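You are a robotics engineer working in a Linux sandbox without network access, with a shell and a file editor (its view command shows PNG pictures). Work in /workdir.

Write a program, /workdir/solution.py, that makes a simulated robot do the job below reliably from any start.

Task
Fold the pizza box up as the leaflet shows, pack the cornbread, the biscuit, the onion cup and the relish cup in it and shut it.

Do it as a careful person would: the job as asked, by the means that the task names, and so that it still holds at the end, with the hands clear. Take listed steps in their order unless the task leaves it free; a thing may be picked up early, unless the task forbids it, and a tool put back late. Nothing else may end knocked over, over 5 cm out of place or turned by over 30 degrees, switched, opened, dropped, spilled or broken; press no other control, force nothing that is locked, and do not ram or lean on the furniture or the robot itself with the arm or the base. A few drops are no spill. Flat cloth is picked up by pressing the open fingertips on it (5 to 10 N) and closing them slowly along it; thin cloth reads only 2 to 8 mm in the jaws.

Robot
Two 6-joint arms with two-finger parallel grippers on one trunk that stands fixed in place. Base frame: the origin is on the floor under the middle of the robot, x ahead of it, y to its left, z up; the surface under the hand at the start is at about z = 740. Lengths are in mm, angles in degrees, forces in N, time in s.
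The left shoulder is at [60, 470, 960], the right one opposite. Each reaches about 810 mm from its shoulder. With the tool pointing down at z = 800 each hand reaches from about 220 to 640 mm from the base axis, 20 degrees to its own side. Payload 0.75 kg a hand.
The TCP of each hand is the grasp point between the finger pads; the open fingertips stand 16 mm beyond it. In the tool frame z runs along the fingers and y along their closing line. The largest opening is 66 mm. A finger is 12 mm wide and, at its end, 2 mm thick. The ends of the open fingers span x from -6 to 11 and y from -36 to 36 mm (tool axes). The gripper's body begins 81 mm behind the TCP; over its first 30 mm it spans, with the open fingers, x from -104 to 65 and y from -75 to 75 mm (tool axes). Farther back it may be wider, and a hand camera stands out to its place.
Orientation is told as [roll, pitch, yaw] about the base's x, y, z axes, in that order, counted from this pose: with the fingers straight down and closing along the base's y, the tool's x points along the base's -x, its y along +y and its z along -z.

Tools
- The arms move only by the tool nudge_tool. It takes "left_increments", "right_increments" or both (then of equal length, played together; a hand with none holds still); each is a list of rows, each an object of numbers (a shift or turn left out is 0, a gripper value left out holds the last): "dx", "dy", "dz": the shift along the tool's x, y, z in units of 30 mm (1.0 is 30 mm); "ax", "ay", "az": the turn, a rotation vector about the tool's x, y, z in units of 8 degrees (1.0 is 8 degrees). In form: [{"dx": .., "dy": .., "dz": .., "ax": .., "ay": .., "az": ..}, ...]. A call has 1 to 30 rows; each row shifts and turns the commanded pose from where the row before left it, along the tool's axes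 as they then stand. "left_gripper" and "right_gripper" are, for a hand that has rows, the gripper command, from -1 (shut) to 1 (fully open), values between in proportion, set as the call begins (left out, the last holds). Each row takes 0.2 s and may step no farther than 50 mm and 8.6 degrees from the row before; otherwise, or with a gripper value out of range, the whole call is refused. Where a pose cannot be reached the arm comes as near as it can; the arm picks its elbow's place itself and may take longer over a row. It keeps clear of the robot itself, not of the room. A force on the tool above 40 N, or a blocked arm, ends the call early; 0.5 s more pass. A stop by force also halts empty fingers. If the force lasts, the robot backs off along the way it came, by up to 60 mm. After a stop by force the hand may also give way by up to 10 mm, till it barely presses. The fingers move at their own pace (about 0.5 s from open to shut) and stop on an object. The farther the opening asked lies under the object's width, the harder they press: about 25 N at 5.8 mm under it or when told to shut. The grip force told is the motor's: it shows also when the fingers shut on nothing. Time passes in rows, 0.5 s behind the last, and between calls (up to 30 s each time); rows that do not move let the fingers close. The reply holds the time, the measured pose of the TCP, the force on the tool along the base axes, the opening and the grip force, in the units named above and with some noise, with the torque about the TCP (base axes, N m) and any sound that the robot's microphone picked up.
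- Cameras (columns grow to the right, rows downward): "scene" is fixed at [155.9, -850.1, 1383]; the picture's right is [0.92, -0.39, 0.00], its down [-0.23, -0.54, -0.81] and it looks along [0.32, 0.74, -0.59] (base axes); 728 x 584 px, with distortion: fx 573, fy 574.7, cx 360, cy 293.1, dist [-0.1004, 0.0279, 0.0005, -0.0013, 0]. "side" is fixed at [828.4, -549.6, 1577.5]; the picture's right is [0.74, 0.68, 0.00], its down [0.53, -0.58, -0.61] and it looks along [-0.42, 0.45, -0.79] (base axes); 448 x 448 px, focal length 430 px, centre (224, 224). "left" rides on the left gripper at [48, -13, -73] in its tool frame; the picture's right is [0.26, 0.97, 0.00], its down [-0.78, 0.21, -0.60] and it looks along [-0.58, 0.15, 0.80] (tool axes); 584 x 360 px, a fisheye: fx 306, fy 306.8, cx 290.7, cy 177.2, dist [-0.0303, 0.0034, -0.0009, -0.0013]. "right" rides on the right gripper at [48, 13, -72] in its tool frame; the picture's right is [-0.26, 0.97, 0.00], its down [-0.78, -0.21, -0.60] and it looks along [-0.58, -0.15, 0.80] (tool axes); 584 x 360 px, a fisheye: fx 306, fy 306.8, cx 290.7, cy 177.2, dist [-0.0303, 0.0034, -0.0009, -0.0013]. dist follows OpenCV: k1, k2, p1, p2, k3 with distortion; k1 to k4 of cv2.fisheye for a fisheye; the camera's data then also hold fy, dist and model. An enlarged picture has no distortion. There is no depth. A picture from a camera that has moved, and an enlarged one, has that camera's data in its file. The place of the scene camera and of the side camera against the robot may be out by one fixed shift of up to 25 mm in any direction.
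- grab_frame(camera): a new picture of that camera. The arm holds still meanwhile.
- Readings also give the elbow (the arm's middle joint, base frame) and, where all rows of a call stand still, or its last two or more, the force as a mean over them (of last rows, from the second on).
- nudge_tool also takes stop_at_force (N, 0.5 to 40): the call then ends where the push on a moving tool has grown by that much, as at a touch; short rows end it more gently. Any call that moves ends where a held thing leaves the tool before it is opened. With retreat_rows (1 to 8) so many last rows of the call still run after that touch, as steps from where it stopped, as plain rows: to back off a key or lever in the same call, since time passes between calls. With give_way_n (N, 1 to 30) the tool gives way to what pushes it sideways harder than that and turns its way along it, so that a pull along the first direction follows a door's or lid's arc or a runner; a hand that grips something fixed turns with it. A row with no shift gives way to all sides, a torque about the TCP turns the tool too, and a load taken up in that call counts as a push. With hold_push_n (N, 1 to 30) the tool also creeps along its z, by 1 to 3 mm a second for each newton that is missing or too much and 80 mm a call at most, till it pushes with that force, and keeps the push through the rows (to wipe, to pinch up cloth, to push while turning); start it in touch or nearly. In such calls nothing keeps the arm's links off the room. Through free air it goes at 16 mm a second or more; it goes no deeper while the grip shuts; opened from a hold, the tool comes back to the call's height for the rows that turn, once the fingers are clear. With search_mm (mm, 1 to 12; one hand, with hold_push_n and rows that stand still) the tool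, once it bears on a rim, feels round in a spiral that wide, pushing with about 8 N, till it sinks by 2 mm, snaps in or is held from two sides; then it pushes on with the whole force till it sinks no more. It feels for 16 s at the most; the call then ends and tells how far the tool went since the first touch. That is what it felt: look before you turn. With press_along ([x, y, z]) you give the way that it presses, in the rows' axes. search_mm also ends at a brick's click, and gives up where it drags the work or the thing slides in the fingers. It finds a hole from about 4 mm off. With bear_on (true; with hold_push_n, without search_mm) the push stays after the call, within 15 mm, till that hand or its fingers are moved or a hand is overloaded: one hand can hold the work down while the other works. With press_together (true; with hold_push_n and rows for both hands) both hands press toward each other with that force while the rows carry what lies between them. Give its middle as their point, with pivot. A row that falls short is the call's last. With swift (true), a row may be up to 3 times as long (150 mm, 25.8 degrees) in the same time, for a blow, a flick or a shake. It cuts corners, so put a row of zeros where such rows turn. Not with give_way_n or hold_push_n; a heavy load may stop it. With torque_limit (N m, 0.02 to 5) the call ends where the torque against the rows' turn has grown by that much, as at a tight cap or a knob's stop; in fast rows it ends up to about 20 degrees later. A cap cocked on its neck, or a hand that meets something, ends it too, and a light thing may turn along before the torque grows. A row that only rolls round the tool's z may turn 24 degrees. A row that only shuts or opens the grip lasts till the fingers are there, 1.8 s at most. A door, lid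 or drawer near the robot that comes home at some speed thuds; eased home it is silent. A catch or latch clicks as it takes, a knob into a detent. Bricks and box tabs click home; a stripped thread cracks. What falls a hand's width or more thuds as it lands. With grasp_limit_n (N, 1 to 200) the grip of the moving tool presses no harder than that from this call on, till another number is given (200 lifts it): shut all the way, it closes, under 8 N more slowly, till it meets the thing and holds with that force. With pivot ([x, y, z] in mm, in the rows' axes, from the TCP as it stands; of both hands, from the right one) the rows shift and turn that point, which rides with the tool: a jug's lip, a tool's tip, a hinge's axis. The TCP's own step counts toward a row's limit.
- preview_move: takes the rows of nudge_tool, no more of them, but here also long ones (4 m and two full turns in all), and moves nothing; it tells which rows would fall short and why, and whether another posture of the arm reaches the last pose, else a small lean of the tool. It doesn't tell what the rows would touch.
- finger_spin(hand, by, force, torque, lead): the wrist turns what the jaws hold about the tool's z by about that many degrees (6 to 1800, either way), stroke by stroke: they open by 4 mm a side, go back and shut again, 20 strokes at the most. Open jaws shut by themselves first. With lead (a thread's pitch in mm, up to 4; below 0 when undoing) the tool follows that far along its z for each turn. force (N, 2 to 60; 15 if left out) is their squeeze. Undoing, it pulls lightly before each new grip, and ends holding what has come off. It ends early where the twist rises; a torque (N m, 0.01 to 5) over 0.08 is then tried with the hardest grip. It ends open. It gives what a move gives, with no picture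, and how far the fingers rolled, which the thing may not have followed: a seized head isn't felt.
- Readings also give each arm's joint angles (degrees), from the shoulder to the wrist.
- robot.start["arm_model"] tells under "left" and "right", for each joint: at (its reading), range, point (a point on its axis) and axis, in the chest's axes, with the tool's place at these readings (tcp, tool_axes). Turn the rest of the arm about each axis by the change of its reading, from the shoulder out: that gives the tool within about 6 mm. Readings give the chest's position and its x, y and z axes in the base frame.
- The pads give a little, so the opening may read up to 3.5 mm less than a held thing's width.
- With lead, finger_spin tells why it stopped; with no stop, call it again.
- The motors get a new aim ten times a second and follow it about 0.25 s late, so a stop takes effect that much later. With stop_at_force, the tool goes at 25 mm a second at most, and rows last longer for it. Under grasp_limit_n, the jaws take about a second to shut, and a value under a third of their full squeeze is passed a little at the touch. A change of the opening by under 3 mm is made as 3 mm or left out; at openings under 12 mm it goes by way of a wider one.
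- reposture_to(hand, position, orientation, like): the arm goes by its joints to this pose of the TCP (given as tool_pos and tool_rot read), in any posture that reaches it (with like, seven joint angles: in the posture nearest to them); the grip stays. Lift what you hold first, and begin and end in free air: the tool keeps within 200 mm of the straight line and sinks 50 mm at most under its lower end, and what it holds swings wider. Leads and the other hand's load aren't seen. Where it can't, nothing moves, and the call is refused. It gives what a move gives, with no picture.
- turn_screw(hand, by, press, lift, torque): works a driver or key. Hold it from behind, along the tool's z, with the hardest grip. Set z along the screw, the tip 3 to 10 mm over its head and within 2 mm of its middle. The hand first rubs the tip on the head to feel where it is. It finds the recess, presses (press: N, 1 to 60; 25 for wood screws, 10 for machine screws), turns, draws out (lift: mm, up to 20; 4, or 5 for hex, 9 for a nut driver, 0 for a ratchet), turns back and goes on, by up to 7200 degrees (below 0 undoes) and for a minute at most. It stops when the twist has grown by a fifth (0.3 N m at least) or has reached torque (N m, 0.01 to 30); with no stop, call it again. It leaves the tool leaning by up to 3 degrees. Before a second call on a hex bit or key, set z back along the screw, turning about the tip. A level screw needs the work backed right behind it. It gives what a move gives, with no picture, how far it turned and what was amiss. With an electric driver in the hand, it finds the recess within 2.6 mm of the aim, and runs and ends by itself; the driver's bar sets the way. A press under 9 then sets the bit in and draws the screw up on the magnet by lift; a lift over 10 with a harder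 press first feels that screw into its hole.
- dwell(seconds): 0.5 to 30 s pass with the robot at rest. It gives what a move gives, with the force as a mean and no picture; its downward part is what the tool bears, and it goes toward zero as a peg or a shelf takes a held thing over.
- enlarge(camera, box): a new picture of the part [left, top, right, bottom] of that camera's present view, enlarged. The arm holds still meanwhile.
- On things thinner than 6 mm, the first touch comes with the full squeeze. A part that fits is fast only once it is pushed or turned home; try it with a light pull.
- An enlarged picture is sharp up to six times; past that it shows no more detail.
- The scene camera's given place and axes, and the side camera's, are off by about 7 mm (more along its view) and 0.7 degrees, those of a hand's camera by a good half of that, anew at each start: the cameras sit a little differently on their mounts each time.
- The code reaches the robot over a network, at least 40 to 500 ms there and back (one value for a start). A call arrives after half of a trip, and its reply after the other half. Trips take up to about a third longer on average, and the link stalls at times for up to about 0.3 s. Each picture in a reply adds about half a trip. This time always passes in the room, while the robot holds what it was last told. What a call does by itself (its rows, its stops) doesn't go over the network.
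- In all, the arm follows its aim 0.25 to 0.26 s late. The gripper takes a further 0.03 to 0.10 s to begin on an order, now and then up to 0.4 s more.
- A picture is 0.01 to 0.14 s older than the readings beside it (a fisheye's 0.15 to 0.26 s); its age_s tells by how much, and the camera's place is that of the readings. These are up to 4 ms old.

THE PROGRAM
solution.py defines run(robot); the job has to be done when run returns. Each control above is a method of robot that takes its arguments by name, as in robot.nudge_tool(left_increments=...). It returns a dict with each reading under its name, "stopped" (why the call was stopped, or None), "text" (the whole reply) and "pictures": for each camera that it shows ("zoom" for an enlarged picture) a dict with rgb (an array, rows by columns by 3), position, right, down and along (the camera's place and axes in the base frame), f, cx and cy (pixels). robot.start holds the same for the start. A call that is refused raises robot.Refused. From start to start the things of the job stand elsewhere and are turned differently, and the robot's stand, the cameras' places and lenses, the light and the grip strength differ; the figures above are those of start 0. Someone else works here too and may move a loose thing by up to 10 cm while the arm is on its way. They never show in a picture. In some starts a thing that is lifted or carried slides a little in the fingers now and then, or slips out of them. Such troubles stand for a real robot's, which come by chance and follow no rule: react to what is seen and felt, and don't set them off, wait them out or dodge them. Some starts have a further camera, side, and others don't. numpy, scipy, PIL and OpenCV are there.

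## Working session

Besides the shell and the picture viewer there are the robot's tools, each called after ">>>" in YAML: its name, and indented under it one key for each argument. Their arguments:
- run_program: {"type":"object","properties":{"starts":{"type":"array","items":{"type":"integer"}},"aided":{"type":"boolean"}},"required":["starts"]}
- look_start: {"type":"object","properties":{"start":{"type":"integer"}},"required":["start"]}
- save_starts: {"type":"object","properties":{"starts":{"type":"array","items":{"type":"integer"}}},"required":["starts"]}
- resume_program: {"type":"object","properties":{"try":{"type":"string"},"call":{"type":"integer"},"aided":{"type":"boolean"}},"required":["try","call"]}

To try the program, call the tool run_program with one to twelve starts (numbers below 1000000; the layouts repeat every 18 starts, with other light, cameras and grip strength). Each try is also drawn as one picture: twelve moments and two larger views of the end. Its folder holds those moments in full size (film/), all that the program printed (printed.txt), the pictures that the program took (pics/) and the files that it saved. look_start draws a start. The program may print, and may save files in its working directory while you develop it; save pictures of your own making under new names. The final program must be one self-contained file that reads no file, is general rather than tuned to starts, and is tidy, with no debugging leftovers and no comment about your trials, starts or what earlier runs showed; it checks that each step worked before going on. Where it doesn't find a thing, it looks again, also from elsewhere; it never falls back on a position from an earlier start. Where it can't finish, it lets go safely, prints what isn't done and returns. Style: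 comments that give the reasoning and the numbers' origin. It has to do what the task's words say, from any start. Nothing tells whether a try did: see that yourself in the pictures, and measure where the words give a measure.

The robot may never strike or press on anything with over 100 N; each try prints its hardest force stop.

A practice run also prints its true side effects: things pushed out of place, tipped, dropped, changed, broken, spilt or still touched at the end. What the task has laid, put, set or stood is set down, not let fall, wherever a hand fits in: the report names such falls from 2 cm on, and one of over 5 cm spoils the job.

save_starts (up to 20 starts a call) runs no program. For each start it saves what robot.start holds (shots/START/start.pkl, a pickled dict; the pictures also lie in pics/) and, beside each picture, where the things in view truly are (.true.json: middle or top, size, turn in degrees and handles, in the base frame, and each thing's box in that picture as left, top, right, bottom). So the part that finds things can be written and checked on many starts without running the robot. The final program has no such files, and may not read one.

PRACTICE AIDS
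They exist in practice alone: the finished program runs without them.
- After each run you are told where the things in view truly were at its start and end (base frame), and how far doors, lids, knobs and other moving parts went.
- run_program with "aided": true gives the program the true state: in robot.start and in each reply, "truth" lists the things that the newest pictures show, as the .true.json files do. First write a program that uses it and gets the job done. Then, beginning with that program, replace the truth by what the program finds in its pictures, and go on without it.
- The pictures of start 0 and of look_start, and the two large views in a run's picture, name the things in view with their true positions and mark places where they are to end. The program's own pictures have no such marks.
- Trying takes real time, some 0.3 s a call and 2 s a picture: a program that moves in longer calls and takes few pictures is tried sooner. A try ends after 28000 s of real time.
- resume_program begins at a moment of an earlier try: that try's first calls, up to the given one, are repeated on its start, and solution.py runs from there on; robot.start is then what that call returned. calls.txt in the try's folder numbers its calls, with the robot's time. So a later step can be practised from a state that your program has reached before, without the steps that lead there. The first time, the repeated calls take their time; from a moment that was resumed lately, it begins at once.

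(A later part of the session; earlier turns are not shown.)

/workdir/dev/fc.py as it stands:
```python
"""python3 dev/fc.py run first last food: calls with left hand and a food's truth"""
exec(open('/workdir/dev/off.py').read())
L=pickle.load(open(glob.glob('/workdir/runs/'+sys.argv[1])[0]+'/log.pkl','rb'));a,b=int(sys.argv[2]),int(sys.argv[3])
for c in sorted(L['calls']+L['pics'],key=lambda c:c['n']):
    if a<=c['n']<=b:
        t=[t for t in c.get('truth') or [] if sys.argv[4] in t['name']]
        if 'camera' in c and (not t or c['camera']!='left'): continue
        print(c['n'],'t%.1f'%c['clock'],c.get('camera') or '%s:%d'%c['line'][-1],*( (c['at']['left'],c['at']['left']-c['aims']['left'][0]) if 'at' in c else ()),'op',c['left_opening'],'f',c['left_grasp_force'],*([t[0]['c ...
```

```bash
cd /workdir; cmp solution.py keep/solution_v2.py && echo same; wc -l solution.py src/*.py; ls runs | tail -8
```

```text
same
  1833 solution.py
    74 src/a_base.py
   325 src/b_arm.py
   422 src/c_vision.py
   111 src/d_food.py
   117 src/e_bench.py
   325 src/f_fold.py
   208 src/g_lid.py
   139 src/h_pack.py
   112 src/j_job.py
  3666 total
075_start3014
075_start3015
075_start3021
075_start3023
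075_start3027
075_start3041
076_start3007
076_start3010
```

```bash
cd /workdir; python3 dev/fc.py 076_start3007 555 600 biscuit 2>&1 | cut -c1-260 | head -70
```

```text
555 t1104.7 left op 65.9 f 0.1 [396.0, 243.0, 775.0] 4 
557 t1108.1 reach_for:1663 [397.  237.2 868.2] [-0.4 -0.3 -3.4] op 65.9 f 0.1 [396.0, 243.0, 775.0] 4 
558 t1109.8 reach_for:1664 [396.4 239.2 808.9] [-1.   1.7 -4.8] op 65.9 f 0.2 [396.0, 243.0, 775.0] 4 
559 t1111.0 find_again:1623 [395.9 239.9 808.3] [-1.4  2.4 -5.3] op 65.9 f 0.0 [396.0, 243.0, 775.0] 4 
561 t1111.0 left op 65.9 f 0.0 [396.0, 243.0, 775.0] 4 
562 t1113.3 reach_for:1671 [394.8 241.5 801.1] [ 0.1  0.9 -3.9] op 65.9 f 0.0 [396.0, 243.0, 775.0] 4 
563 t1114.2 shift:323 [393.  241.8 802.2] [-1.7  1.7 -5.1] op 65.9 f 0.1 [396.0, 243.0, 775.0] 4 
564 t1115.1 shift:323 [394.9 241.1 804.7] [-0.7  1.7 -4.2] op 65.9 f 0.1 [396.0, 243.0, 775.0] 4 
565 t1116.6 reach_for:1673 [396.6 241.4 777.3] [ 1.   2.1 -3.7] op 65.9 f 0.0 [396.0, 243.0, 775.0] 4 
566 t1117.5 shift:323 [394.  240.4 778.3] [-0.5  1.5 -4.8] op 65.9 f 0.1 [396.0, 243.0, 775.0] 4 
567 t1118.3 shift:323 [394.  241.  780.3] [-0.9  2.  -4.4] op 65.9 f 0.1 [396.0, 243.0, 775.0] 4 
568 t1121.8 pack:1691 [394.5 240.4 781.2] [-0.4  1.4 -3.6] op 48.9 f 3.1 [393.0, 243.0, 775.0] 4 
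569 t1124.2 pack:1691 [394.5 240.3 781.4] [-0.4  1.3 -3.4] op 48.9 f 3.8 [393.0, 243.0, 776.0] 4 
570 t1125.3 pack:1699 [394.6 240.3 781.5] [-0.3  1.3 -3.2] op 48.9 f 3.6 [393.0, 243.0, 776.0] 4 
571 t1130.3 pack:1700 [408.8 -95.7 851.6] [-2.3  0.6 -6.1] op 31.9 f 0.1 [405.0, -62.0, 769.0] 0 stopped in row 18 (l
572 t1131.5 pack:1700 [409.5 -97.6 848.2] [0.7 0.4 1.1] op 14.9 f 0.1 [405.0, -62.0, 769.0] 0 
573 t1133.2 pack:1712 [409.3 -97.1 849.5] [0.5 1.  2.3] op 59.6 f 0.0 [405.0, -62.0, 769.0] 0 
574 t1134.9 pack:1713 [407.  -95.6 885.8] [ -1.8   2.4 -11.3] op 59.6 f 0.0 [405.0, -62.0, 769.0] 0 
575 t1135.9 stand_back:1013 [407.  -95.8 886.3] [ -1.8   2.2 -10.9] op 59.6 f 0.1 [405.0, -62.0, 769.0] 0 
576 t1136.8 stand_back:1014 [406.8 -95.9 886.6] [ -2.    2.1 -10.5] op 59.6 f 0.0 [405.0, -62.0, 769.0] 0 
577 t1139.9 stand_back:1013 [370.3 184.2 994.5] [0.3 0.4 2.2] op 65.5 f 0.0 [405.0, -62.0, 769.0] 0 
578 t1140.8 stand_back:1014 [369.7 185.1 992.3] [-0.3  1.3  0. ] op 65.5 f 0.0 [405.0, -62.0, 769.0] 0 
579 t1142.0 look:1033 [369.6 185.3 992.1] [-0.4  1.4 -0.1] op 65.5 f 0.0 [405.0, -62.0, 769.0] 0 
581 t1142.0 left op 65.5 f 0.0 [405.0, -62.0, 769.0] 0 
583 t1144.9 survey:1608 [381.1  50.1 920.1] [-3.9  0.1 -1.9] op 65.5 f 0.1 [405.0, -62.0, 769.0] 0 
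584 t1146.1 survey:1609 [381.5  50.3 920.2] [-3.5  0.3 -1.8] op 65.5 f 0.0 [405.0, -62.0, 769.0] 0 
585 t1146.1 left op 65.5 f 0.0 [405.0, -62.0, 769.0] 0 
586 t1148.3 survey:1608 [475.6 222.7 920. ] [ 0.6  2.7 -2. ] op 65.5 f 0.0 [405.0, -62.0, 769.0] 0 
587 t1149.6 survey:1609 [475.1 223.1 920.1] [ 0.1  3.1 -1.9] op 65.5 f 0.1 [405.0, -62.0, 769.0] 0 
588 t1149.6 left op 65.5 f 0.1 [405.0, -62.0, 769.0] 0 
589 t1151.5 survey:1608 [396.1 320.  922.8] [ 1.1 -0.   0.8] op 65.5 f 0.0 [405.0, -62.0, 769.0] 0 
590 t1152.7 survey:1609 [395.6 320.7 922.5] [0.6 0.7 0.5] op 65.5 f 0.1 [405.0, -62.0, 769.0] 0 
591 t1152.7 left op 65.5 f 0.1 [405.0, -62.0, 769.0] 0 
592 t1154.6 survey:1608 [456.5 430.7 943. ] [1.5 0.7 1. ] op 65.5 f 0.0 [405.0, -62.0, 769.0] 0 
593 t1155.8 survey:1609 [456.9 430.6 943.3] [1.9 0.6 1.3] op 65.5 f 0.0 [405.0, -62.0, 769.0] 0 
594 t1155.8 left op 65.5 f 0.0 [405.0, -62.0, 769.0] 0 
596 t1164.0 reach_for:1663 [399.8 -67.5 864.6] [-3.  -3.  -4.8] op 65.5 f 0.1 [405.0, -62.0, 769.0] 0 
597 t1165.5 reach_for:1664 [400.1 -67.5 810.3] [-2.8 -3.1 -1.1] op 65.5 f 0.0 [405.0, -62.0, 769.0] 0 
598 t1166.7 find_again:1623 [400.1 -67.4 809.6] [-2.8 -3.  -1.8] op 65.5 f 0.0 [405.0, -62.0, 769.0] 0 
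600 t1166.7 left op 65.5 f 0.0 [405.0, -62.0, 769.0] 0 
```

```bash
cd /workdir; cat src/h_pack.py
```

```text
# ------------------------------------------------------------------ packing

# Soft food dents from 7 N on, and the cornbread slips out under 3 N.  The grip overshoots
# a limit by up to 1.5 N at the touch or sticks 2.5 N short of it, so it is raised by stages.
GRIP_LIMITS, GRIP_NEEDED = (3.5, 5, 6), 3.5
GRIP_DEPTH = 10  # of the pads under the food's top: the fingertips then clear the pan's rim
CARRY = 88  # takes a food over the front wall even if it has slid down to the fingertips
# Where the left hand overlooks its side of the table from, counted from WORK_MIDDLE.
SURVEY = (-40, 160, 170), (50, 330, 170), (-30, 430, 170), (30, 540, 190)


class Packer(Lid):
    """Packs the food with the left hand.  A food's place is its top's middle and its yaw."""

    def __init__(self, robot):
        super().__init__(robot)
        self.places = {}
        self.mistaken = {food: [] for food in FOODS}  # places that a close look ruled out

    def survey(self):
        """Seek the foods whose place is not known, in the box and out of it."""
        views = []
        for place in SURVEY:
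            self.left.travel(self.left.lean(Aim(WORK_MIDDLE + place, ACROSS["left"]), X, 18), OPEN)
            self.rig.wait(0.5)
            views.append(self.eyes.view("left"))
        views += self.glance()
        middle = vec(460, 130, self.box.origin[2] + 33)  # of all that the left hand reaches
        for food in FOODS:
            if food not in self.places:
                for merit, place in find_food(food, views, self.box, middle, (260, 350)):
                    ruled_out = any(norm(place[:2] - at) < 10 for at in self.mistaken[food])
                    if merit > 0.08 and not ruled_out:
                        self.places.setdefault(food, place)

    def find_again(self, food, near):
        """Look from close by, where a food has a merit of 0.25 to 0.8.  Someone may have
        moved it by 10 cm."""
        self.rig.wait(0.5)
        finds = find_food(food, self.glance("left"), self.box, near, (102, 102))
        merit, place = max(((merit - norm((place - near)[:2]) / 1000, place)
                            for merit, place in finds), key=lambda find: find[0])
        if merit < 0.18:
            raise StepFailed(f"the {food.name} is not where it was")
        place[3] = near[3] + (0 if food.is_round else (place[3] - near[3] + 90) % 180 - 90)
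        return place

    def plan_grip(self, food, place):
        """Aims for taking the food and for putting it down, with one tilt, so that it
        stays level.  Of those in reach, the one with most room round the fingers."""
        things = np.vstack([self.box.points(EDGE_OWNER, EDGE_PLACE)] + [
            at[:3] + top_rim(other)[0] @ turn(UP, at[3]).T for other, at in self.places.items()])
        yaws = (np.arange(-90, 121, 10) if food.is_round else
                place[3] % 90 + np.arange(-180, 91, 90))
        options = []
        for yaw in yaws:
            lengthwise = not food.is_round and abs(sin(yaw - place[3])) > 0.5
            for tilt in range(0, 45, 4):
                axes = turn(X, -tilt) @ ACROSS["left"]
                take = Aim(place[:3] - UP * GRIP_DEPTH, turn(UP, yaw) @ axes, PADS)
                put = self.box.aim((*food.slot, CARD + food.height - GRIP_DEPTH), axes, PADS)
                way = take, raised(take, CARRY), raised(put, CARRY), put
                if all(map(self.left.reaches, way)):
                    merit = min(room(take, things), 10) - tilt / 8 - abs(yaw) / 30 - 3 * lengthwise
                    options.append((merit, take, put))
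        if not options:
            raise StepFailed(f"the {food.name} is out of reach")
        return max(options, key=lambda option: option[0])[1:]

    def reach_for(self, food):
        """Go down round the food once it is seen from just above to be still there."""
        if food not in self.places:
            self.survey()
        if food not in self.places:
            raise StepFailed(f"the {food.name} is nowhere to be seen")
        place = self.places.pop(food)
        for _ in range(4):
            take, put = self.plan_grip(food, place)
            self.left.travel(raised(take, CARRY + 10), OPEN)
            self.left.move(raised(take, 40), step=15)
            self.mistaken[food].append(place[:2])
            miss = self.find_again(food, place) - place
            place = place + miss
            if norm(miss[:2]) < 7 and abs(miss[3]) < 10:
                self.mistaken[food].clear()
                take = Aim(take.point + miss[:3], turn(UP, miss[3]) @ take.axes, PADS)
                self.left.home_in(raised(take, 24), 6)
                lead = self.left.aim.point - raised(take, 24).point
                self.left.home_in(take, 8, lead * (1, 1, 0))
                return take, put
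            self.left.lift(CARRY - 30)
        raise StepFailed(f"the {food.name} does not keep its place")

    def holds(self, food):
        return self.left.opening > food.width - 12

    def pack(self, food):
        left = self.left

        def check():
            self.rig.wait(0.5)
            if not self.holds(food):
                raise StepFailed(f"the {food.name} is not in the hand")

        take, put = self.reach_for(food)
        for limit in GRIP_LIMITS:
            left.jaws(0, 8, grasp_limit_n=limit)
            if self.rig.reply["left_grasp_force"] > GRIP_NEEDED:
                break
        # The food hangs the lower the higher the fingers have really come to lie on it.
        take, put = (raised(aim, left.where(PADS)[2] - take.point[2]) for aim in (take, put))
        height = put.point[2] - CARD + CARRY
        over = [raised(aim, height - aim.point[2]) for aim in (take, put)]
        try:
            check()
            left.move(over[0], *over, check=check)
            left.move(raised(put, 36), step=12, check=check)
            self.check_still(left)
            down = put._replace(point=put.point + left.correction(left.aim))
            left.move(down, step=6, check=check)
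            check()
        except StepFailed:
            if self.holds(food):
                left.move(raised(left.aim, height - left.aim.point[2]))
                left.move(over[0], over[0], take, step=15)
            raise
        finally:
            left.jaws(max(food.width, left.opening + 2) + 8, 5)
            left.move(raised(left.aim, 50), step=12, grasp_limit_n=200)
        left.shift(vec(0, 15, 5))  # brings the whole food into the hand's picture
        self.places[food] = self.find_again(food, np.r_[put.point + UP * GRIP_DEPTH, 0])

    def is_packed(self, food):
        if food not in self.places:
            return False
        off = self.places[food][:3] - self.box.at(*food.slot, CARD + food.height)
        return norm(off[:2]) < 15 and abs(off[2]) < 9
```

```bash
cd /workdir; ls runs/076_start3007 | head -20; grep -n "" runs/076_start3007/printed.txt | cut -c1-220 | tail -30; sed -n 565,576p runs/076_start3007/calls.txt | cut -c1-500
```

```text
calls.txt
film
film.png
log.pkl
pics
printed.txt
solution.py
3003:
3004:
3005:
3006:
3007:
3008:
3009:
3010:
3011:
3012:
3013:
3014:
3015:
3016:
3017:
3018:
3019:
3020:
3021:
3022:
3023:
3024:
3025:
3026:
3027:
3028:
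3029:
3030:
3031:
3032:
565 1116.6 s nudge_tool
566 1117.5 s nudge_tool
567 1118.3 s nudge_tool
568 1121.8 s nudge_tool
569 1124.2 s nudge_tool
570 1125.3 s dwell
571 1130.3 s nudge_tool
572 1131.5 s dwell
573 1133.2 s nudge_tool
574 1134.9 s nudge_tool
575 1135.9 s nudge_tool
576 1136.8 s reposture_to
```

```bash
cd /workdir; cat src/j_job.py
```

```text
# ------------------------------------------------------------------ the job

# `creases` are those that the step may leave at any angle; `first` is a step that
# puts the box where this one needs it.
Step = namedtuple("Step", "name act is_done creases first", defaults=((), None))
TRIES = 4


class Job(Packer):
    def bent(self, least, *creases):
        return all(self.box[crease] > least for crease in creases)

    def fold(self, name, act, least, creases, first):
        return Step(name, act, partial(self.bent, least, *creases), creases, first)

    def shift(self, act, x, y, slack):
        """The step that slides the box to a place, unless it is within `slack` (x, y, yaw)."""
        return Step("slide the box into place", partial(act, x, y), lambda: np.all(
            np.abs(self.box.values[[0, 1, 5]] - (x, y, 0)) < slack))

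    def is_shut(self):
        """Whether the lid lies level: a flap that was left outside would prop it up."""
        return abs(self.box["back wall"] + self.box["lid"] - 182) < 5

    def plan(self):
        """The leaflet's steps in their order.  The places are where both arms reach."""
        yield Step("find the blank", self.calibrate, lambda: self.board_edge is not None)
        # To be hooked, the blank has to overhang the board by 6 mm or more.
        x = min(402, self.edge_x(-140) + HALF_WIDTH + WALL - 12)
        yield self.fold("start the sides", self.roll, 10, ["far side", "near side"],
                        self.shift(self.slide_blank, x, -205, (5, 15, 4)))
        in_reach = partial(self.shift, self.slide_blank, 388, -205)
        yield Step("lay the lid flat", self.flatten_back, lambda: self.box["back wall"] < 3)
        for s, slack in ((FAR, 22), (NEAR, 13)):
            side = SIDE_NAME[s] + " side"
            yield self.fold("raise the " + side, partial(self.raise_side, s), 70, [side],
                            in_reach((slack, 15, 5)))
        for e, s in ((BACK, NEAR), (BACK, FAR), (FRONT, NEAR), (FRONT, FAR)):
            ear = f"{SIDE_NAME[s]} {END_NAME[e]} ear"
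            yield self.fold("fold in the " + ear, partial(self.fold_ear, s, e), 72, [ear],
                            in_reach((15, 15, 6)))
        yield Step("crease the front wall", self.crease_front,
                   lambda: self.box["wall top"] + self.box["inner wall"] > 35,
                   ["front wall", "inner wall"],
                   self.shift(self.slide_by_side, 405, -190, (40, 120, 15)))
        yield Step("roll the inner wall into its slots", self.roll_inner_wall,
                   lambda: self.rig.clicks > 0 and self.bent(84, "front wall"),
                   ["front wall", "inner wall"],
                   self.shift(self.slide_by_side, *self.front_place, (22, 15, 6)))
        in_reach = self.shift(self.slide_by_front, *self.front_place, (22, 22, 7))
        yield self.fold("bend up the lid's flaps", self.bend_lid_flaps, 60, LID_FLAPS, in_reach)
        for s in (FAR, NEAR):
            wing = SIDE_NAME[s] + " wing"
            yield self.fold(f"set the {wing} upright", partial(self.overbend_wing, s), 84, [wing],
                            in_reach)
        by_food = partial(self.shift, self.slide_by_front, max(380, self.edge_x(-60) + 60), -58)
        yield Step("crease the back wall", self.crease_back, partial(self.bent, 30, "back wall"),
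                   ["back wall", "lid"], by_food((12, 12, 4)))
        for food in FOODS:
            yield Step("pack the " + food.name, partial(self.pack, food),
                       partial(self.is_packed, food), first=by_food((25, 20, 12)))
        yield Step("shut the lid", self.shut_lid, self.is_shut, ["back wall", "lid"],
                   by_food((25, 20, 12)))

    def take_stock(self, creases):
        """Stand back and look; if the box is not made out, look from elsewhere."""
        for distance in (None, 330, 200):
            try:
                self.stand_back(self.right)
                self.stand_back(self.left, distance)
                return self.look(*creases)
            except StepFailed as trouble:
                print(f"Trouble (look at the box): {trouble}")
        raise StepFailed("lost sight of the box")

    def do(self, step):
        """Act, stand back and look, till the step is seen to be done."""
        for attempt in range(TRIES):
            if step.is_done():
                return
            if step.first:
                with suppress(StepFailed):  # a box that is not quite in place may still do
                    self.do(step.first)
            self.wary = attempt < TRIES - 1
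            try:
                step.act()
            except StepFailed as trouble:
                print(f"Trouble ({step.name}): {trouble}")
                self.right.let_go()
                self.left.let_go()
            if self.board_edge is not None:
                self.take_stock(step.creases)
        if not step.is_done():
            raise StepFailed(f"could not {step.name}")


def run(robot):
    job = Job(robot)
    plan = job.plan()
    for step in plan:
        try:
            job.do(step)
        except StepFailed as trouble:
            for arm in (job.right, job.left):
                with suppress(StepFailed):
                    job.stand_back(arm)
            later = ["all the rest"] if job.board_edge is None else [rest.name for rest in plan]
            print(f"Gave up: {trouble}.  Not done:", "; ".join([step.name] + later))
            return
    print("The box is folded, packed and shut.")
```

```bash
cd /workdir; sed -n 1,30p src/d_food.py; cat dev/putstat.py; python3 dev/putstat.py '07[36]*' | cut -c1-200; cat dev/fc.py; cat dev/mk.py
```

```text
# -------------------------------------------------------------------- food

# Sizes, profiles and tints are as measured in the pictures.  A profile lists rings
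# round the food as (inset, depth under its top).  A tint is the mean and the spread
# of log(red / blue) and of log(purple / green); glare bleaches both.  The slots (box
# axes) leave room for the fingers between the foods, and for the lid's flaps.
Food = namedtuple("Food", "name length width height is_round profile tint slot")
CUP_RIM = ((1.5, 0),)
FOODS = (Food("cornbread", 55, 50, 28, False, ((0.3, 1), (0.3, 27)),
              ((0.62, -0.125), (0.3, 0.07)), (-34, -40)),
         Food("biscuit", 52, 52, 27, True, ((6, 1), (3, 3), (1.5, 7), (1.5, 22), (3, 26)),
              ((0.25, -0.03), (0.22, 0.04)), (33, -40)),
         Food("onion cup", 49, 49, 28, True, CUP_RIM, ((-0.05, 0.24), (0.16, 0.12)), (-33, 28)),
         Food("relish cup", 49, 49, 28, True, CUP_RIM, ((-0.03, -0.2), (0.16, 0.12)), (33, 28)))


def top_rim(food, count=48):
    """Points round the food's top, from its middle, and the way out at each."""
    angles = (np.arange(count) + 0.5) * 360 / count
    out = np.c_[cos(angles), sin(angles), 0 * angles]
    half = vec(food.width, food.length, 0) / 2
    if food.is_round:
        return out * half, out
    square = out / np.abs(out).max(1)[:, None]
    return square * half, np.trunc(square * 1.001)


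def white_line(view, pixels, across, margin):
exec(open('/workdir/dev/off.py').read())
for d in sorted(glob.glob('/workdir/runs/'+sys.argv[1])):
    L=pickle.load(open(d+'/log.pkl','rb'));C=L['calls'];byn={c['n']:i for i,c in enumerate(C)}
    for s in L.get('stills',[]):
        i=byn.get(s['n']+1)
        if i and 'pack' in [l[0] for l in C[i]['line']]:
            j=i
            while C[j+1]['left_grasp_force']>1: j+=1
            e=lambda c:c['at']['left']-c['aims']['left'][0]
            t=min([t for t in C[j]['truth'] or [] if t['name'] in [f.name for f in FOODS]],key=lambda t:norm(vec(*t['centre'])-C[j]['at']['left']),default={})
            print(d[-7:],t.get('name','')[:5],e(C[i-1]),e(C[j]),'op',C[i-1]['left_opening'],C[j]['left_opening'],'f',max(c['left_grasp_force'] for c in C[i:j+1]),t.get('centre'),t.get('tilt'))
art1009 cornb [-0.2  1.8 -2.6] [-1.4  1.6 -3.8] op 48.2 48.2 f 5.2 [348.0, -86.0, 771.0] 0
art1009 biscu [-0.  -0.2 -3.1] [ 0.5  0.  -2.6] op 49.6 49.6 f 3.8 [416.0, -89.0, 769.0] 1
art1009 onion [ 1.   1.2 -2.1] [ 0.3  1.4 -3.4] op 47.8 47.9 f 4.2 [350.0, -18.0, 769.0] 0
art1009 relis [-2.9  0.3 -3.1] [-3.1  1.7 -3.8] op 45.2 45.2 f 4.4 [415.0, -20.0, 769.0] 0
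art1011 cornb [-1.   0.5 -4.6] [-2.4  0.4 -5.5] op 50.0 48.6 f 3.5 [339.0, -89.0, 769.0] 0
art1011 biscu [-1.7  0.8 -3.1] [-0.7 -2.4 -0.8] op 49.1 49.4 f 4.9 [408.0, -100.0, 770.0] 3
art1011 onion [-2.   0.1 -1.1] [-2.3 -1.4 -0.6] op 48.3 48.3 f 3.7 [341.0, -25.0, 769.0] 0
art1011 relis [-1.4 -0.3 -4.2] [-2.4 -0.8 -2.9] op 47.8 47.8 f 5.3 [407.0, -24.0, 769.0] 1
art1020 cornb [-2.9 -0.5 -3.9] [-5. -1. -5.] op 50.5 48.9 f 3.9 [338.0, -91.0, 769.0] 0
art1020 biscu [-3.6  0.5 -4.5] [-3.  -1.1 -2.1] op 49.1 49.1 f 3.8 [407.0, -92.0, 769.0] 0
art1020 onion [-2.4 -0.4 -4.5] [-3.8 -1.  -1.7] op 48.1 48.1 f 5.1 [339.0, -27.0, 771.0] 6
art1020 relis [-4.  -0.6 -5.2] [-5.2 -1.8 -4.8] op 47.2 47.2 f 4.9 [404.0, -24.0, 769.0] 0
art1043 cornb [-0.1  0.8 -4.3] [-1.   1.2 -3.3] op 47.9 47.9 f 5.8 [343.0, -88.0, 769.0] 0
art1043 biscu [-0.6 -0.1 -3.4] [-0.5 -0.9 -1.6] op 49.4 49.4 f 5.4 [411.0, -95.0, 769.0] 0
art1043 onion [-0.8  1.3 -3.8] [-1.1  0.9 -2.2] op 47.2 47.2 f 5.0 [346.0, -22.0, 769.0] 0
art1043 relis [-2.3 -0.6 -3.1] [-0.7 -0.9 -0.8] op 47.7 47.5 f 5.5 [414.0, -24.0, 771.0] 8
art3007 cornb [ 0.8  1.1 -3.3] [ 0.3  1.6 -4.1] op 48.1 48.1 f 5.2 [346.0, -87.0, 772.0] 0
art3007 biscu [ 0.   2.2 -6. ] [ 0.   1.9 -3.7] op 48.3 48.3 f 5.1 [413.0, -96.0, 769.0] 1
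art3007 onion [-0.   2.8 -4.8] [-0.1  1.1 -2.7] op 46.6 46.6 f 3.4 [347.0, -26.0, 769.0] 0
art3007 relis [-0.1 -1.2 -1.4] [-1.8  0.  -1.3] op 48.1 48.1 f 4.5 [412.0, -25.0, 770.0] 0
art3010 cornb [ 0.8  0.5 -4. ] [-0.3  1.1 -4.4] op 47.8 47.8 f 5.8 [346.0, -97.0, 770.0] 0
art3010 biscu [-2.8  0.8 -6.4] [ 0.2 -1.6 -2.6] op 48.9 48.9 f 5.1 [415.0, -108.0, 769.0] 0
art3010 onion [-2.   2.  -4.4] [-2.7  1.  -1.4] op 48.4 48.2 f 5.3 [345.0, -35.0, 769.0] 0
art3010 relis [-3.9 -1.  -4.1] [-3.  -0.4 -2.5] op 48.4 48.4 f 4.7 [412.0, -36.0, 769.0] 0
"""python3 dev/fc.py run first last food: calls with left hand and a food's truth"""
exec(open('/workdir/dev/off.py').read())
L=pickle.load(open(glob.glob('/workdir/runs/'+sys.argv[1])[0]+'/log.pkl','rb'));a,b=int(sys.argv[2]),int(sys.argv[3])
for c in sorted(L['calls']+L['pics'],key=lambda c:c['n']):
    if a<=c['n']<=b:
        t=[t for t in c.get('truth') or [] if sys.argv[4] in t['name']]
        if 'camera' in c and (not t or c['camera']!='left'): continue
        print(c['n'],'t%.1f'%c['clock'],c.get('camera') or '%s:%d'%c['line'][-1],*( (c['at']['left'],c['at']['left']-c['aims']['left'][0]) if 'at' in c else ()),'op',c['left_opening'],'f',c['left_grasp_force'],*([t[0]['centre'],t[0].get('tilt')] if t else []),(c['stopped'] or '')[:20])
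"""python3 dev/mk.py [run=053_start0] [from=stage] [to=stage] [noside=1] [final=1] [extra=file]"""
import sys,glob,pickle
o=dict(a.split('=') for a in sys.argv[1:])
s=''.join(open(f).read() for f in sorted(glob.glob('/workdir/src/*.py')))
if 'final' not in o:
    st='';call=0
    if 'run' in o:
        L=pickle.load(open(glob.glob(f"/workdir/runs/{o['run']}*/log.pkl")[0],'rb'))
        call,st=[v for k,v in L['states'].items() if o.get('state',o['from']) in k][0];st=st.hex();print('resume at call',call)
    s+='\nTRIES=%s\n'%o.get('tries','TRIES')
    if 'extra' in o: s+=open(o['extra']).read()
    s+=open('/workdir/dev/wrap.py').read()+f"_FROM,_TO,_CALL,_NOSIDE={o.get('from')!r},{o.get('to')!r},{call},{'noside' in o}\n_STATE={st!r}\n"
open('/workdir/solution.py','w').write(s)
```

```bash
cd /workdir; cat src/b_arm.py
```

```text
# -------------------------------------------------------------------- arms

# Shoulders, link lengths and joint ranges are those of robot.start["arm_model"],
# with the upper arm counted as the straight line from shoulder to elbow.
SHOULDER = {"left": vec(60, 470, 960), "right": vec(60, -470, 960)}
UPPER_ARM, FOREARM, HAND = 305.9, 300.0, 199.7
# The ranges, less a margin for calibration and load, and clear of the straight
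# elbow and the straight wrist.
JOINT_LOW = np.radians([-170, -60, 22, -168, 12, -168])
JOINT_HIGH = np.radians([170, 77, 160, 168, 121, 168])

# Each joint's stiffness (N m / rad), its sag under the arm's own weight
# (rad / N m) and the lag that friction leaves (rad): commands against readings.
STIFFNESS = vec(150, 265, 227, 20, 45, 10)
SAG = np.radians([0, 0.12, 0.17, 0.5, 0.5, 0])
FRICTION_LAG = np.radians([0.19, 0.65, 0.57, 0.22, 0.18, 0.37])

DOWN = tool_axes(-UP, Y)
# Fingers closing along x, with the camera's housing turned away from the shoulder.
ACROSS = {"right": tool_axes(-UP, -X), "left": tool_axes(-UP, X)}
OPEN = 66
TIP, PADS = vec(2, 0, 16), vec(2, 0, 11)  # between the fingertips and the pads, in tool axes

# Rail, motor, camera housing and wrist as blocks (x, y, z ranges in tool axes).
HAND_BLOCKS = [((-20, 20), (-75, 75), (-102, -72)), ((-28, 66), (-30, 30), (-140, -76)),
               ((-108, -25), (-22, 22), (-140, -94)), ((-30, 30), (-35, 35), (-225, -140))]
HAND_CORNERS = np.array([[(x, y, z) for x in xs for y in ys for z in zs]
                         for xs, ys, zs in HAND_BLOCKS], float)
# The robot keeps its hands off its platform: out of these x below these z (preview_move).
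PLATFORM = (187, 843), (167, 900)

# Put the hand's `spot` (tool axes) on `point` and have it push there with `force`.
Aim = namedtuple("Aim", "point axes spot force", defaults=(TIP, ZERO))


def links(hand, q):
    """Axis of each joint, a point on each axis, and the tool's axes."""
    axes, place = np.eye(3), SHOULDER[hand]
    ways, places = [], []
    for way, angle, length in zip((UP, Y, Y, UP, Y, UP), q, (0, UPPER_ARM, FOREARM, 0, 0, 0)):
        ways.append(axes @ way)
        places.append(place)
        axes = axes @ turn(way, np.degrees(angle))
        place = place + axes[:, 2] * length
    return np.array(ways), np.array(places), axes


def forward(hand, q):
    _, places, axes = links(hand, q)
    return places[5] + axes[:, 2] * HAND, axes


def inverse(hand, tcp, axes):
    wrist = tcp - axes[:, 2] * HAND - SHOULDER[hand]
    elbow = np.arccos(np.clip((wrist @ wrist - UPPER_ARM ** 2 - FOREARM ** 2)
                              / (2 * UPPER_ARM * FOREARM), -1, 1))
    waist = np.arctan2(wrist[1], wrist[0])
    shoulder = (np.arctan2(norm(wrist[:2]), wrist[2])
                - np.arctan2(FOREARM * np.sin(elbow), UPPER_ARM + FOREARM * np.cos(elbow)))
    m = (turn(UP, np.degrees(waist)) @ turn(Y, np.degrees(shoulder + elbow))).T @ axes
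    return vec(waist, shoulder, elbow, np.arctan2(m[1, 2], m[0, 2]),
               np.arccos(np.clip(m[2, 2], -1, 1)), np.arctan2(m[2, 1], -m[2, 0]))


def own_weight(hand, q):
    """Torque of the arm's weight on each joint (N m); each link weighs about 0.8 kg."""
    ways, places, axes = links(hand, q)
    torque = np.zeros(6)
    for joints, mass, middle in ((2, 0.8, places[1:3].mean(0)), (3, 0.75, places[2:4].mean(0)),
                                 (6, 0.8, places[5] + axes @ vec(-6, 0, 100))):
        torque[:joints] += mass * 9.81e-3 * dot(ways, np.cross(UP, middle - places))[:joints]
    return torque


def finger(axes, way, opening=OPEN, back=0):
    """Spot on the pad of the finger that lies toward `way`, `back` behind its tip.

    The pads stand 5.5 degrees (a slope of 0.096) apart from the tool's axis."""
    return TIP + vec(0, np.sign(axes[:, 1] @ way) * (opening / 2 + 0.096 * back), -back)


def room(aim, points):
    """About how far the open hand at this aim keeps from the nearest of the points."""
    points = (points - aim.point) @ aim.axes + aim.spot
    x, y, z = (points - TIP).T
    y = np.abs(y) - OPEN / 2
    fingers = np.max([z, -z - 80, np.abs(x) - 5 + 0.325 * z, -y - 0.096 * z, y - 2 + 0.445 * z], 0)
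    low, high = HAND_CORNERS.min(1)[:, None], HAND_CORNERS.max(1)[:, None]
    return min(fingers.min(), np.maximum(low - points, points - high).max(-1).min())


class Arm:
    """One arm, moved by true poses: misreading, sag and friction are made up for."""

    def __init__(self, rig, name):
        self.rig, self.name = rig, name
        self.misreading = np.zeros(12)  # each joint's offset, then its flex per N m
        self.lead = np.zeros(6)
        self.guess_command()
        self.rest_here()

    def read_pose(self):
        turned = Rotation.from_euler("xyz", self.rig.reply[self.name + "_tool_rot"], degrees=True)
        return vec(*self.rig.reply[self.name + "_tool_pos"]), turned.as_matrix() @ DOWN

    def read_joints(self):
        return inverse(self.name, *self.read_pose())

    def joint_error(self, q, misreading=None):
        offset, flex = np.split(self.misreading if misreading is None else misreading, 2)
        return np.radians(offset + flex * own_weight(self.name, q))

    def joints(self):
        q = self.read_joints()
        return q + self.joint_error(q)

    def where(self, spot=TIP):
        tcp, axes = forward(self.name, self.joints())
        return tcp + axes @ spot

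    @property
    def opening(self):
        return self.rig.reply[self.name + "_opening"]

    def rest_here(self):
        self.aim = Aim(self.where(), forward(self.name, self.joints())[1])

    def guess_command(self):
        """Rows count from the commanded pose, which is not told.  At the start and after
        a stop it is about the measured one less the sag."""
        q = self.read_joints()
        self.sent, self.is_guessed = forward(self.name, q - SAG * own_weight(self.name, q)), True

    def confirm_command(self):
        """Make that guess true by commanding it outright, which takes free air."""
        if self.is_guessed:
            turned = Rotation.from_matrix(self.sent[1] @ DOWN.T).as_euler("xyz", degrees=True)
            self.rig.call("reposture_to", hand=self.name, position=self.sent[0].tolist(),
                          orientation=turned.tolist(),
                          like=self.rig.reply[self.name + "_joint angles"])
            self.is_guessed = bool(self.rig.reply["stopped"])

    def joints_for(self, aim):
        return inverse(self.name, aim.point - aim.axes @ aim.spot, aim.axes)

    def reaches(self, aim):
        q = self.joints_for(aim)
        return np.all((q > JOINT_LOW) & (q < JOINT_HIGH))

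    def clears_platform(self, aim):
        q = self.joints_for(aim)
        tcp, axes = forward(self.name, q - self.joint_error(q) - SAG * own_weight(self.name, q))
        x, _, z = (tcp + HAND_CORNERS @ axes.T).T
        return not any(np.any((x < front) & (z < top)) for front, top in PLATFORM)

    def lean(self, aim, about, wish=0):
        """The aim, tilted about an axis by as near to `wish` as the arm can reach."""
        for angle in sorted(range(-56, 57), key=lambda a: abs(a - wish)):
            tilted = aim._replace(axes=turn(about, angle) @ aim.axes)
            if self.reaches(tilted):
                return tilted
        raise StepFailed(f"the {self.name} hand cannot reach {aim.point.round()}")

    def radial(self, point, tilt):
        """Tool axes tilted straight away from the shoulder, as reaches farthest."""
        out = unit((point - SHOULDER[self.name]) * [1, 1, 0])
        return tool_axes(out * sin(tilt) - UP * cos(tilt), np.cross(UP, out))

    def hulls(self):
        """Corner points of convex pieces that cover the arm, the fingers first."""
        _, places, axes = links(self.name, self.joints())
        gap = self.opening / 2
        pieces = [[(2 + a * half, side * (gap + y), 16 - back) for a in (-1, 1)
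                   for back, half, ys in ((-2, 7, (-2, 4)), (70, 30, (4, 34))) for y in ys]
                  for side in (-1, 1)]
        pieces += list(HAND_CORNERS)
        pieces = [places[5] + (np.array(piece) + UP * HAND) @ axes.T for piece in pieces]
        ball = np.vstack([np.eye(3), -np.eye(3)]) * 70
        return pieces + [np.vstack([a + ball, b + ball]) for a, b in (
            (places[1] - UP * 120, places[1]), places[1:3], places[2:4])]

    def command_for(self, aim):
        """The pose to command so that the soft joints come to rest on the aim."""
        q = self.joints_for(aim)
        self.lead = np.clip(self.lead + 4 * (q - self.joints_for(self.aim)),
                            -FRICTION_LAG, FRICTION_LAG)
        self.aim = aim
        ways, places, _ = links(self.name, q)
        push = np.cross(ways, aim.point - places) @ aim.force / 1000 / STIFFNESS
        return forward(self.name, q - self.joint_error(q) - SAG * own_weight(self.name, q)
                       + self.lead + push)

    def row_to(self, aim):
        """The next row; what it has beyond a row's limits is left to the rows after it."""
        (tcp, axes), (goal, goal_axes) = self.sent, self.command_for(aim)
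        shift, spin = axes.T @ (goal - tcp), turn_between(axes, goal_axes)
        share = 1 / max(1, norm(shift) / 49, norm(spin) / 8.5)
        self.sent = tcp + axes @ shift * share, axes @ turn(spin, share)
        values = np.r_[shift / 30, spin / 8] * share
        return dict(zip(("dx", "dy", "dz", "ax", "ay", "az"), values.tolist()))

    def path(self, aims, step=25):
        """Straight lines through the aims, cut into rows of `step` mm, 7 degrees, 5 N."""
        rows, last = [], self.aim
        for aim in aims:
            start = last.point + last.axes @ (aim.spot - last.spot)
            spin = turn_between(last.axes, aim.axes)
            count = int(np.ceil(max(1, norm(aim.point - start) / step, norm(spin) / 7,
                                    norm(aim.force - last.force) / 5)))
            rows += [Aim(start + (aim.point - start) * k, last.axes @ turn(spin, k), aim.spot,
                         last.force + (aim.force - last.force) * k) for k in steps(0, 1, count)]
            last = aim
        return rows

    def swing(self, aim):
        """Rows for a long way through free air: by the joints, so that none passes its
        range, but never dipping under the straight line."""
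        q0, q1 = self.joints_for(self.aim), self.joints_for(aim)
        z0 = (self.aim.point + self.aim.axes @ (aim.spot - self.aim.spot))[2]
        aims = []
        for k in steps(0, 1, 1 + int(np.degrees(np.abs(q1 - q0).max()) / 12)):
            tcp, axes = forward(self.name, q0 + (q1 - q0) * k)
            point = tcp + axes @ aim.spot
            point[2] = max(point[2], z0 + (aim.point[2] - z0) * k)
            aims.append(Aim(point, axes, aim.spot))
        return self.path(aims, 35)

    def move(self, *aims, step=25, jaws=None, **options):
        self.rig.play({self: self.path(aims, step)}, {self: jaws}, **options)

    def travel(self, aim, jaws=None):
        self.rig.play({self: self.swing(aim)}, {self: jaws})

    def correction(self, aim):
        """With friction made up for already, the whole of what is missing would overshoot."""
        return 0.6 * (aim.point - self.where(aim.spot))

    def home_in(self, aim, step, lead=ZERO):
        """Move to the aim, and make up for what the readings then show to be missing."""
        self.move(aim._replace(point=aim.point + lead), step=step)
        for _ in range(2):
            miss = norm(aim.point - self.where(aim.spot))
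            if miss > 13:
                raise StepFailed(f"something is in the {self.name} hand's way")
            if miss > 2.5:
                self.shift(self.correction(aim))

    def shift(self, by, step=25, jaws=None):
        self.move(self.aim._replace(point=self.aim.point + by), step=step, jaws=jaws)

    def lift(self, height, jaws=None):
        self.move(raised(self.aim, 0), raised(self.aim, height), jaws=jaws)

    def press(self, force):
        self.move(self.aim._replace(force=force))

    def close_onto_finger(self, aim=None):
        """Shut the jaws while the finger that is aimed keeps its place."""
        aim = aim or self.aim
        for opening in (44, 22, 0):
            self.move(aim._replace(spot=aim.spot * (1, opening / OPEN, 1)), step=4, jaws=opening)

    def jaws(self, opening, rows=3, **options):
        self.rig.play({self: [self.aim] * rows}, {self: opening}, **options)

    def let_go(self):
        if self.opening < 27:
            self.press(ZERO)
            self.jaws(48)


def raised(aim, height):
    return aim._replace(point=aim.point + UP * height, force=ZERO)


class Rig:
    """The robot: both arms, the latest reply, and what has been heard."""

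    def __init__(self, robot):
        self.robot, self.reply = robot, robot.start
        self.fixed_cameras = [c for c in ("scene", "side") if c in robot.start["pictures"]]
        self.clicks = 0
        self.arms = {name: Arm(self, name) for name in SHOULDER}

    def call(self, control, **arguments):
        try:
            news = getattr(self.robot, control)(**arguments)
        except self.robot.Refused as refusal:
            news = {"stopped": f"the robot refused: {refusal}", "text": ""}
        self.reply = {**self.reply, **news}  # a picture comes without readings
        self.clicks += sum(line.count("click") for line in self.reply["text"].split("\n")
                           if line.startswith("heard"))

    def wait(self, seconds):
        self.call("dwell", seconds=seconds)

    def play(self, paths, jaws=None, check=None, **options):
        """Run rows for one arm or both together; the shorter path holds its end.
        `check` is called when the robot reports that a held thing has left the hand."""
        count, done = max(map(len, paths.values())), 0
        while done < count:
            rows = range(done, min(count, done + 30))
            arguments = {arm.name + "_increments": [arm.row_to(path[min(k, len(path) - 1)])
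                                                    for k in rows] for arm, path in paths.items()}
            for arm, opening in (jaws or {}).items():
                if opening is not None:
                    arguments[arm.name + "_gripper"] = float(np.clip(opening / OPEN, 0, 1) * 2 - 1)
            self.call("nudge_tool", **arguments, **options)
            stopped = self.reply["stopped"]
            if not stopped and "out of reach" not in self.reply["text"]:
                done = rows.stop
                continue
            holds = {arm: [arm.aim] for arm in self.arms.values()}
            for name, arm in self.arms.items():
                if stopped or name + " hand out of reach" in self.reply["text"]:
                    arm.guess_command()
                    arm.rest_here()
            if not stopped or "left the tool" not in stopped:
                raise StepFailed(stopped or "a pose was out of reach")
            # This stop also comes when a pinched panel merely bears on one pad alone.
            # Then go on, with both hands' pushes renewed.
            if check:
                check()
            done += int(stopped.split("row ")[1].split()[0]) - 1 if "row " in stopped else 0
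            paths = {**holds, **paths}
```

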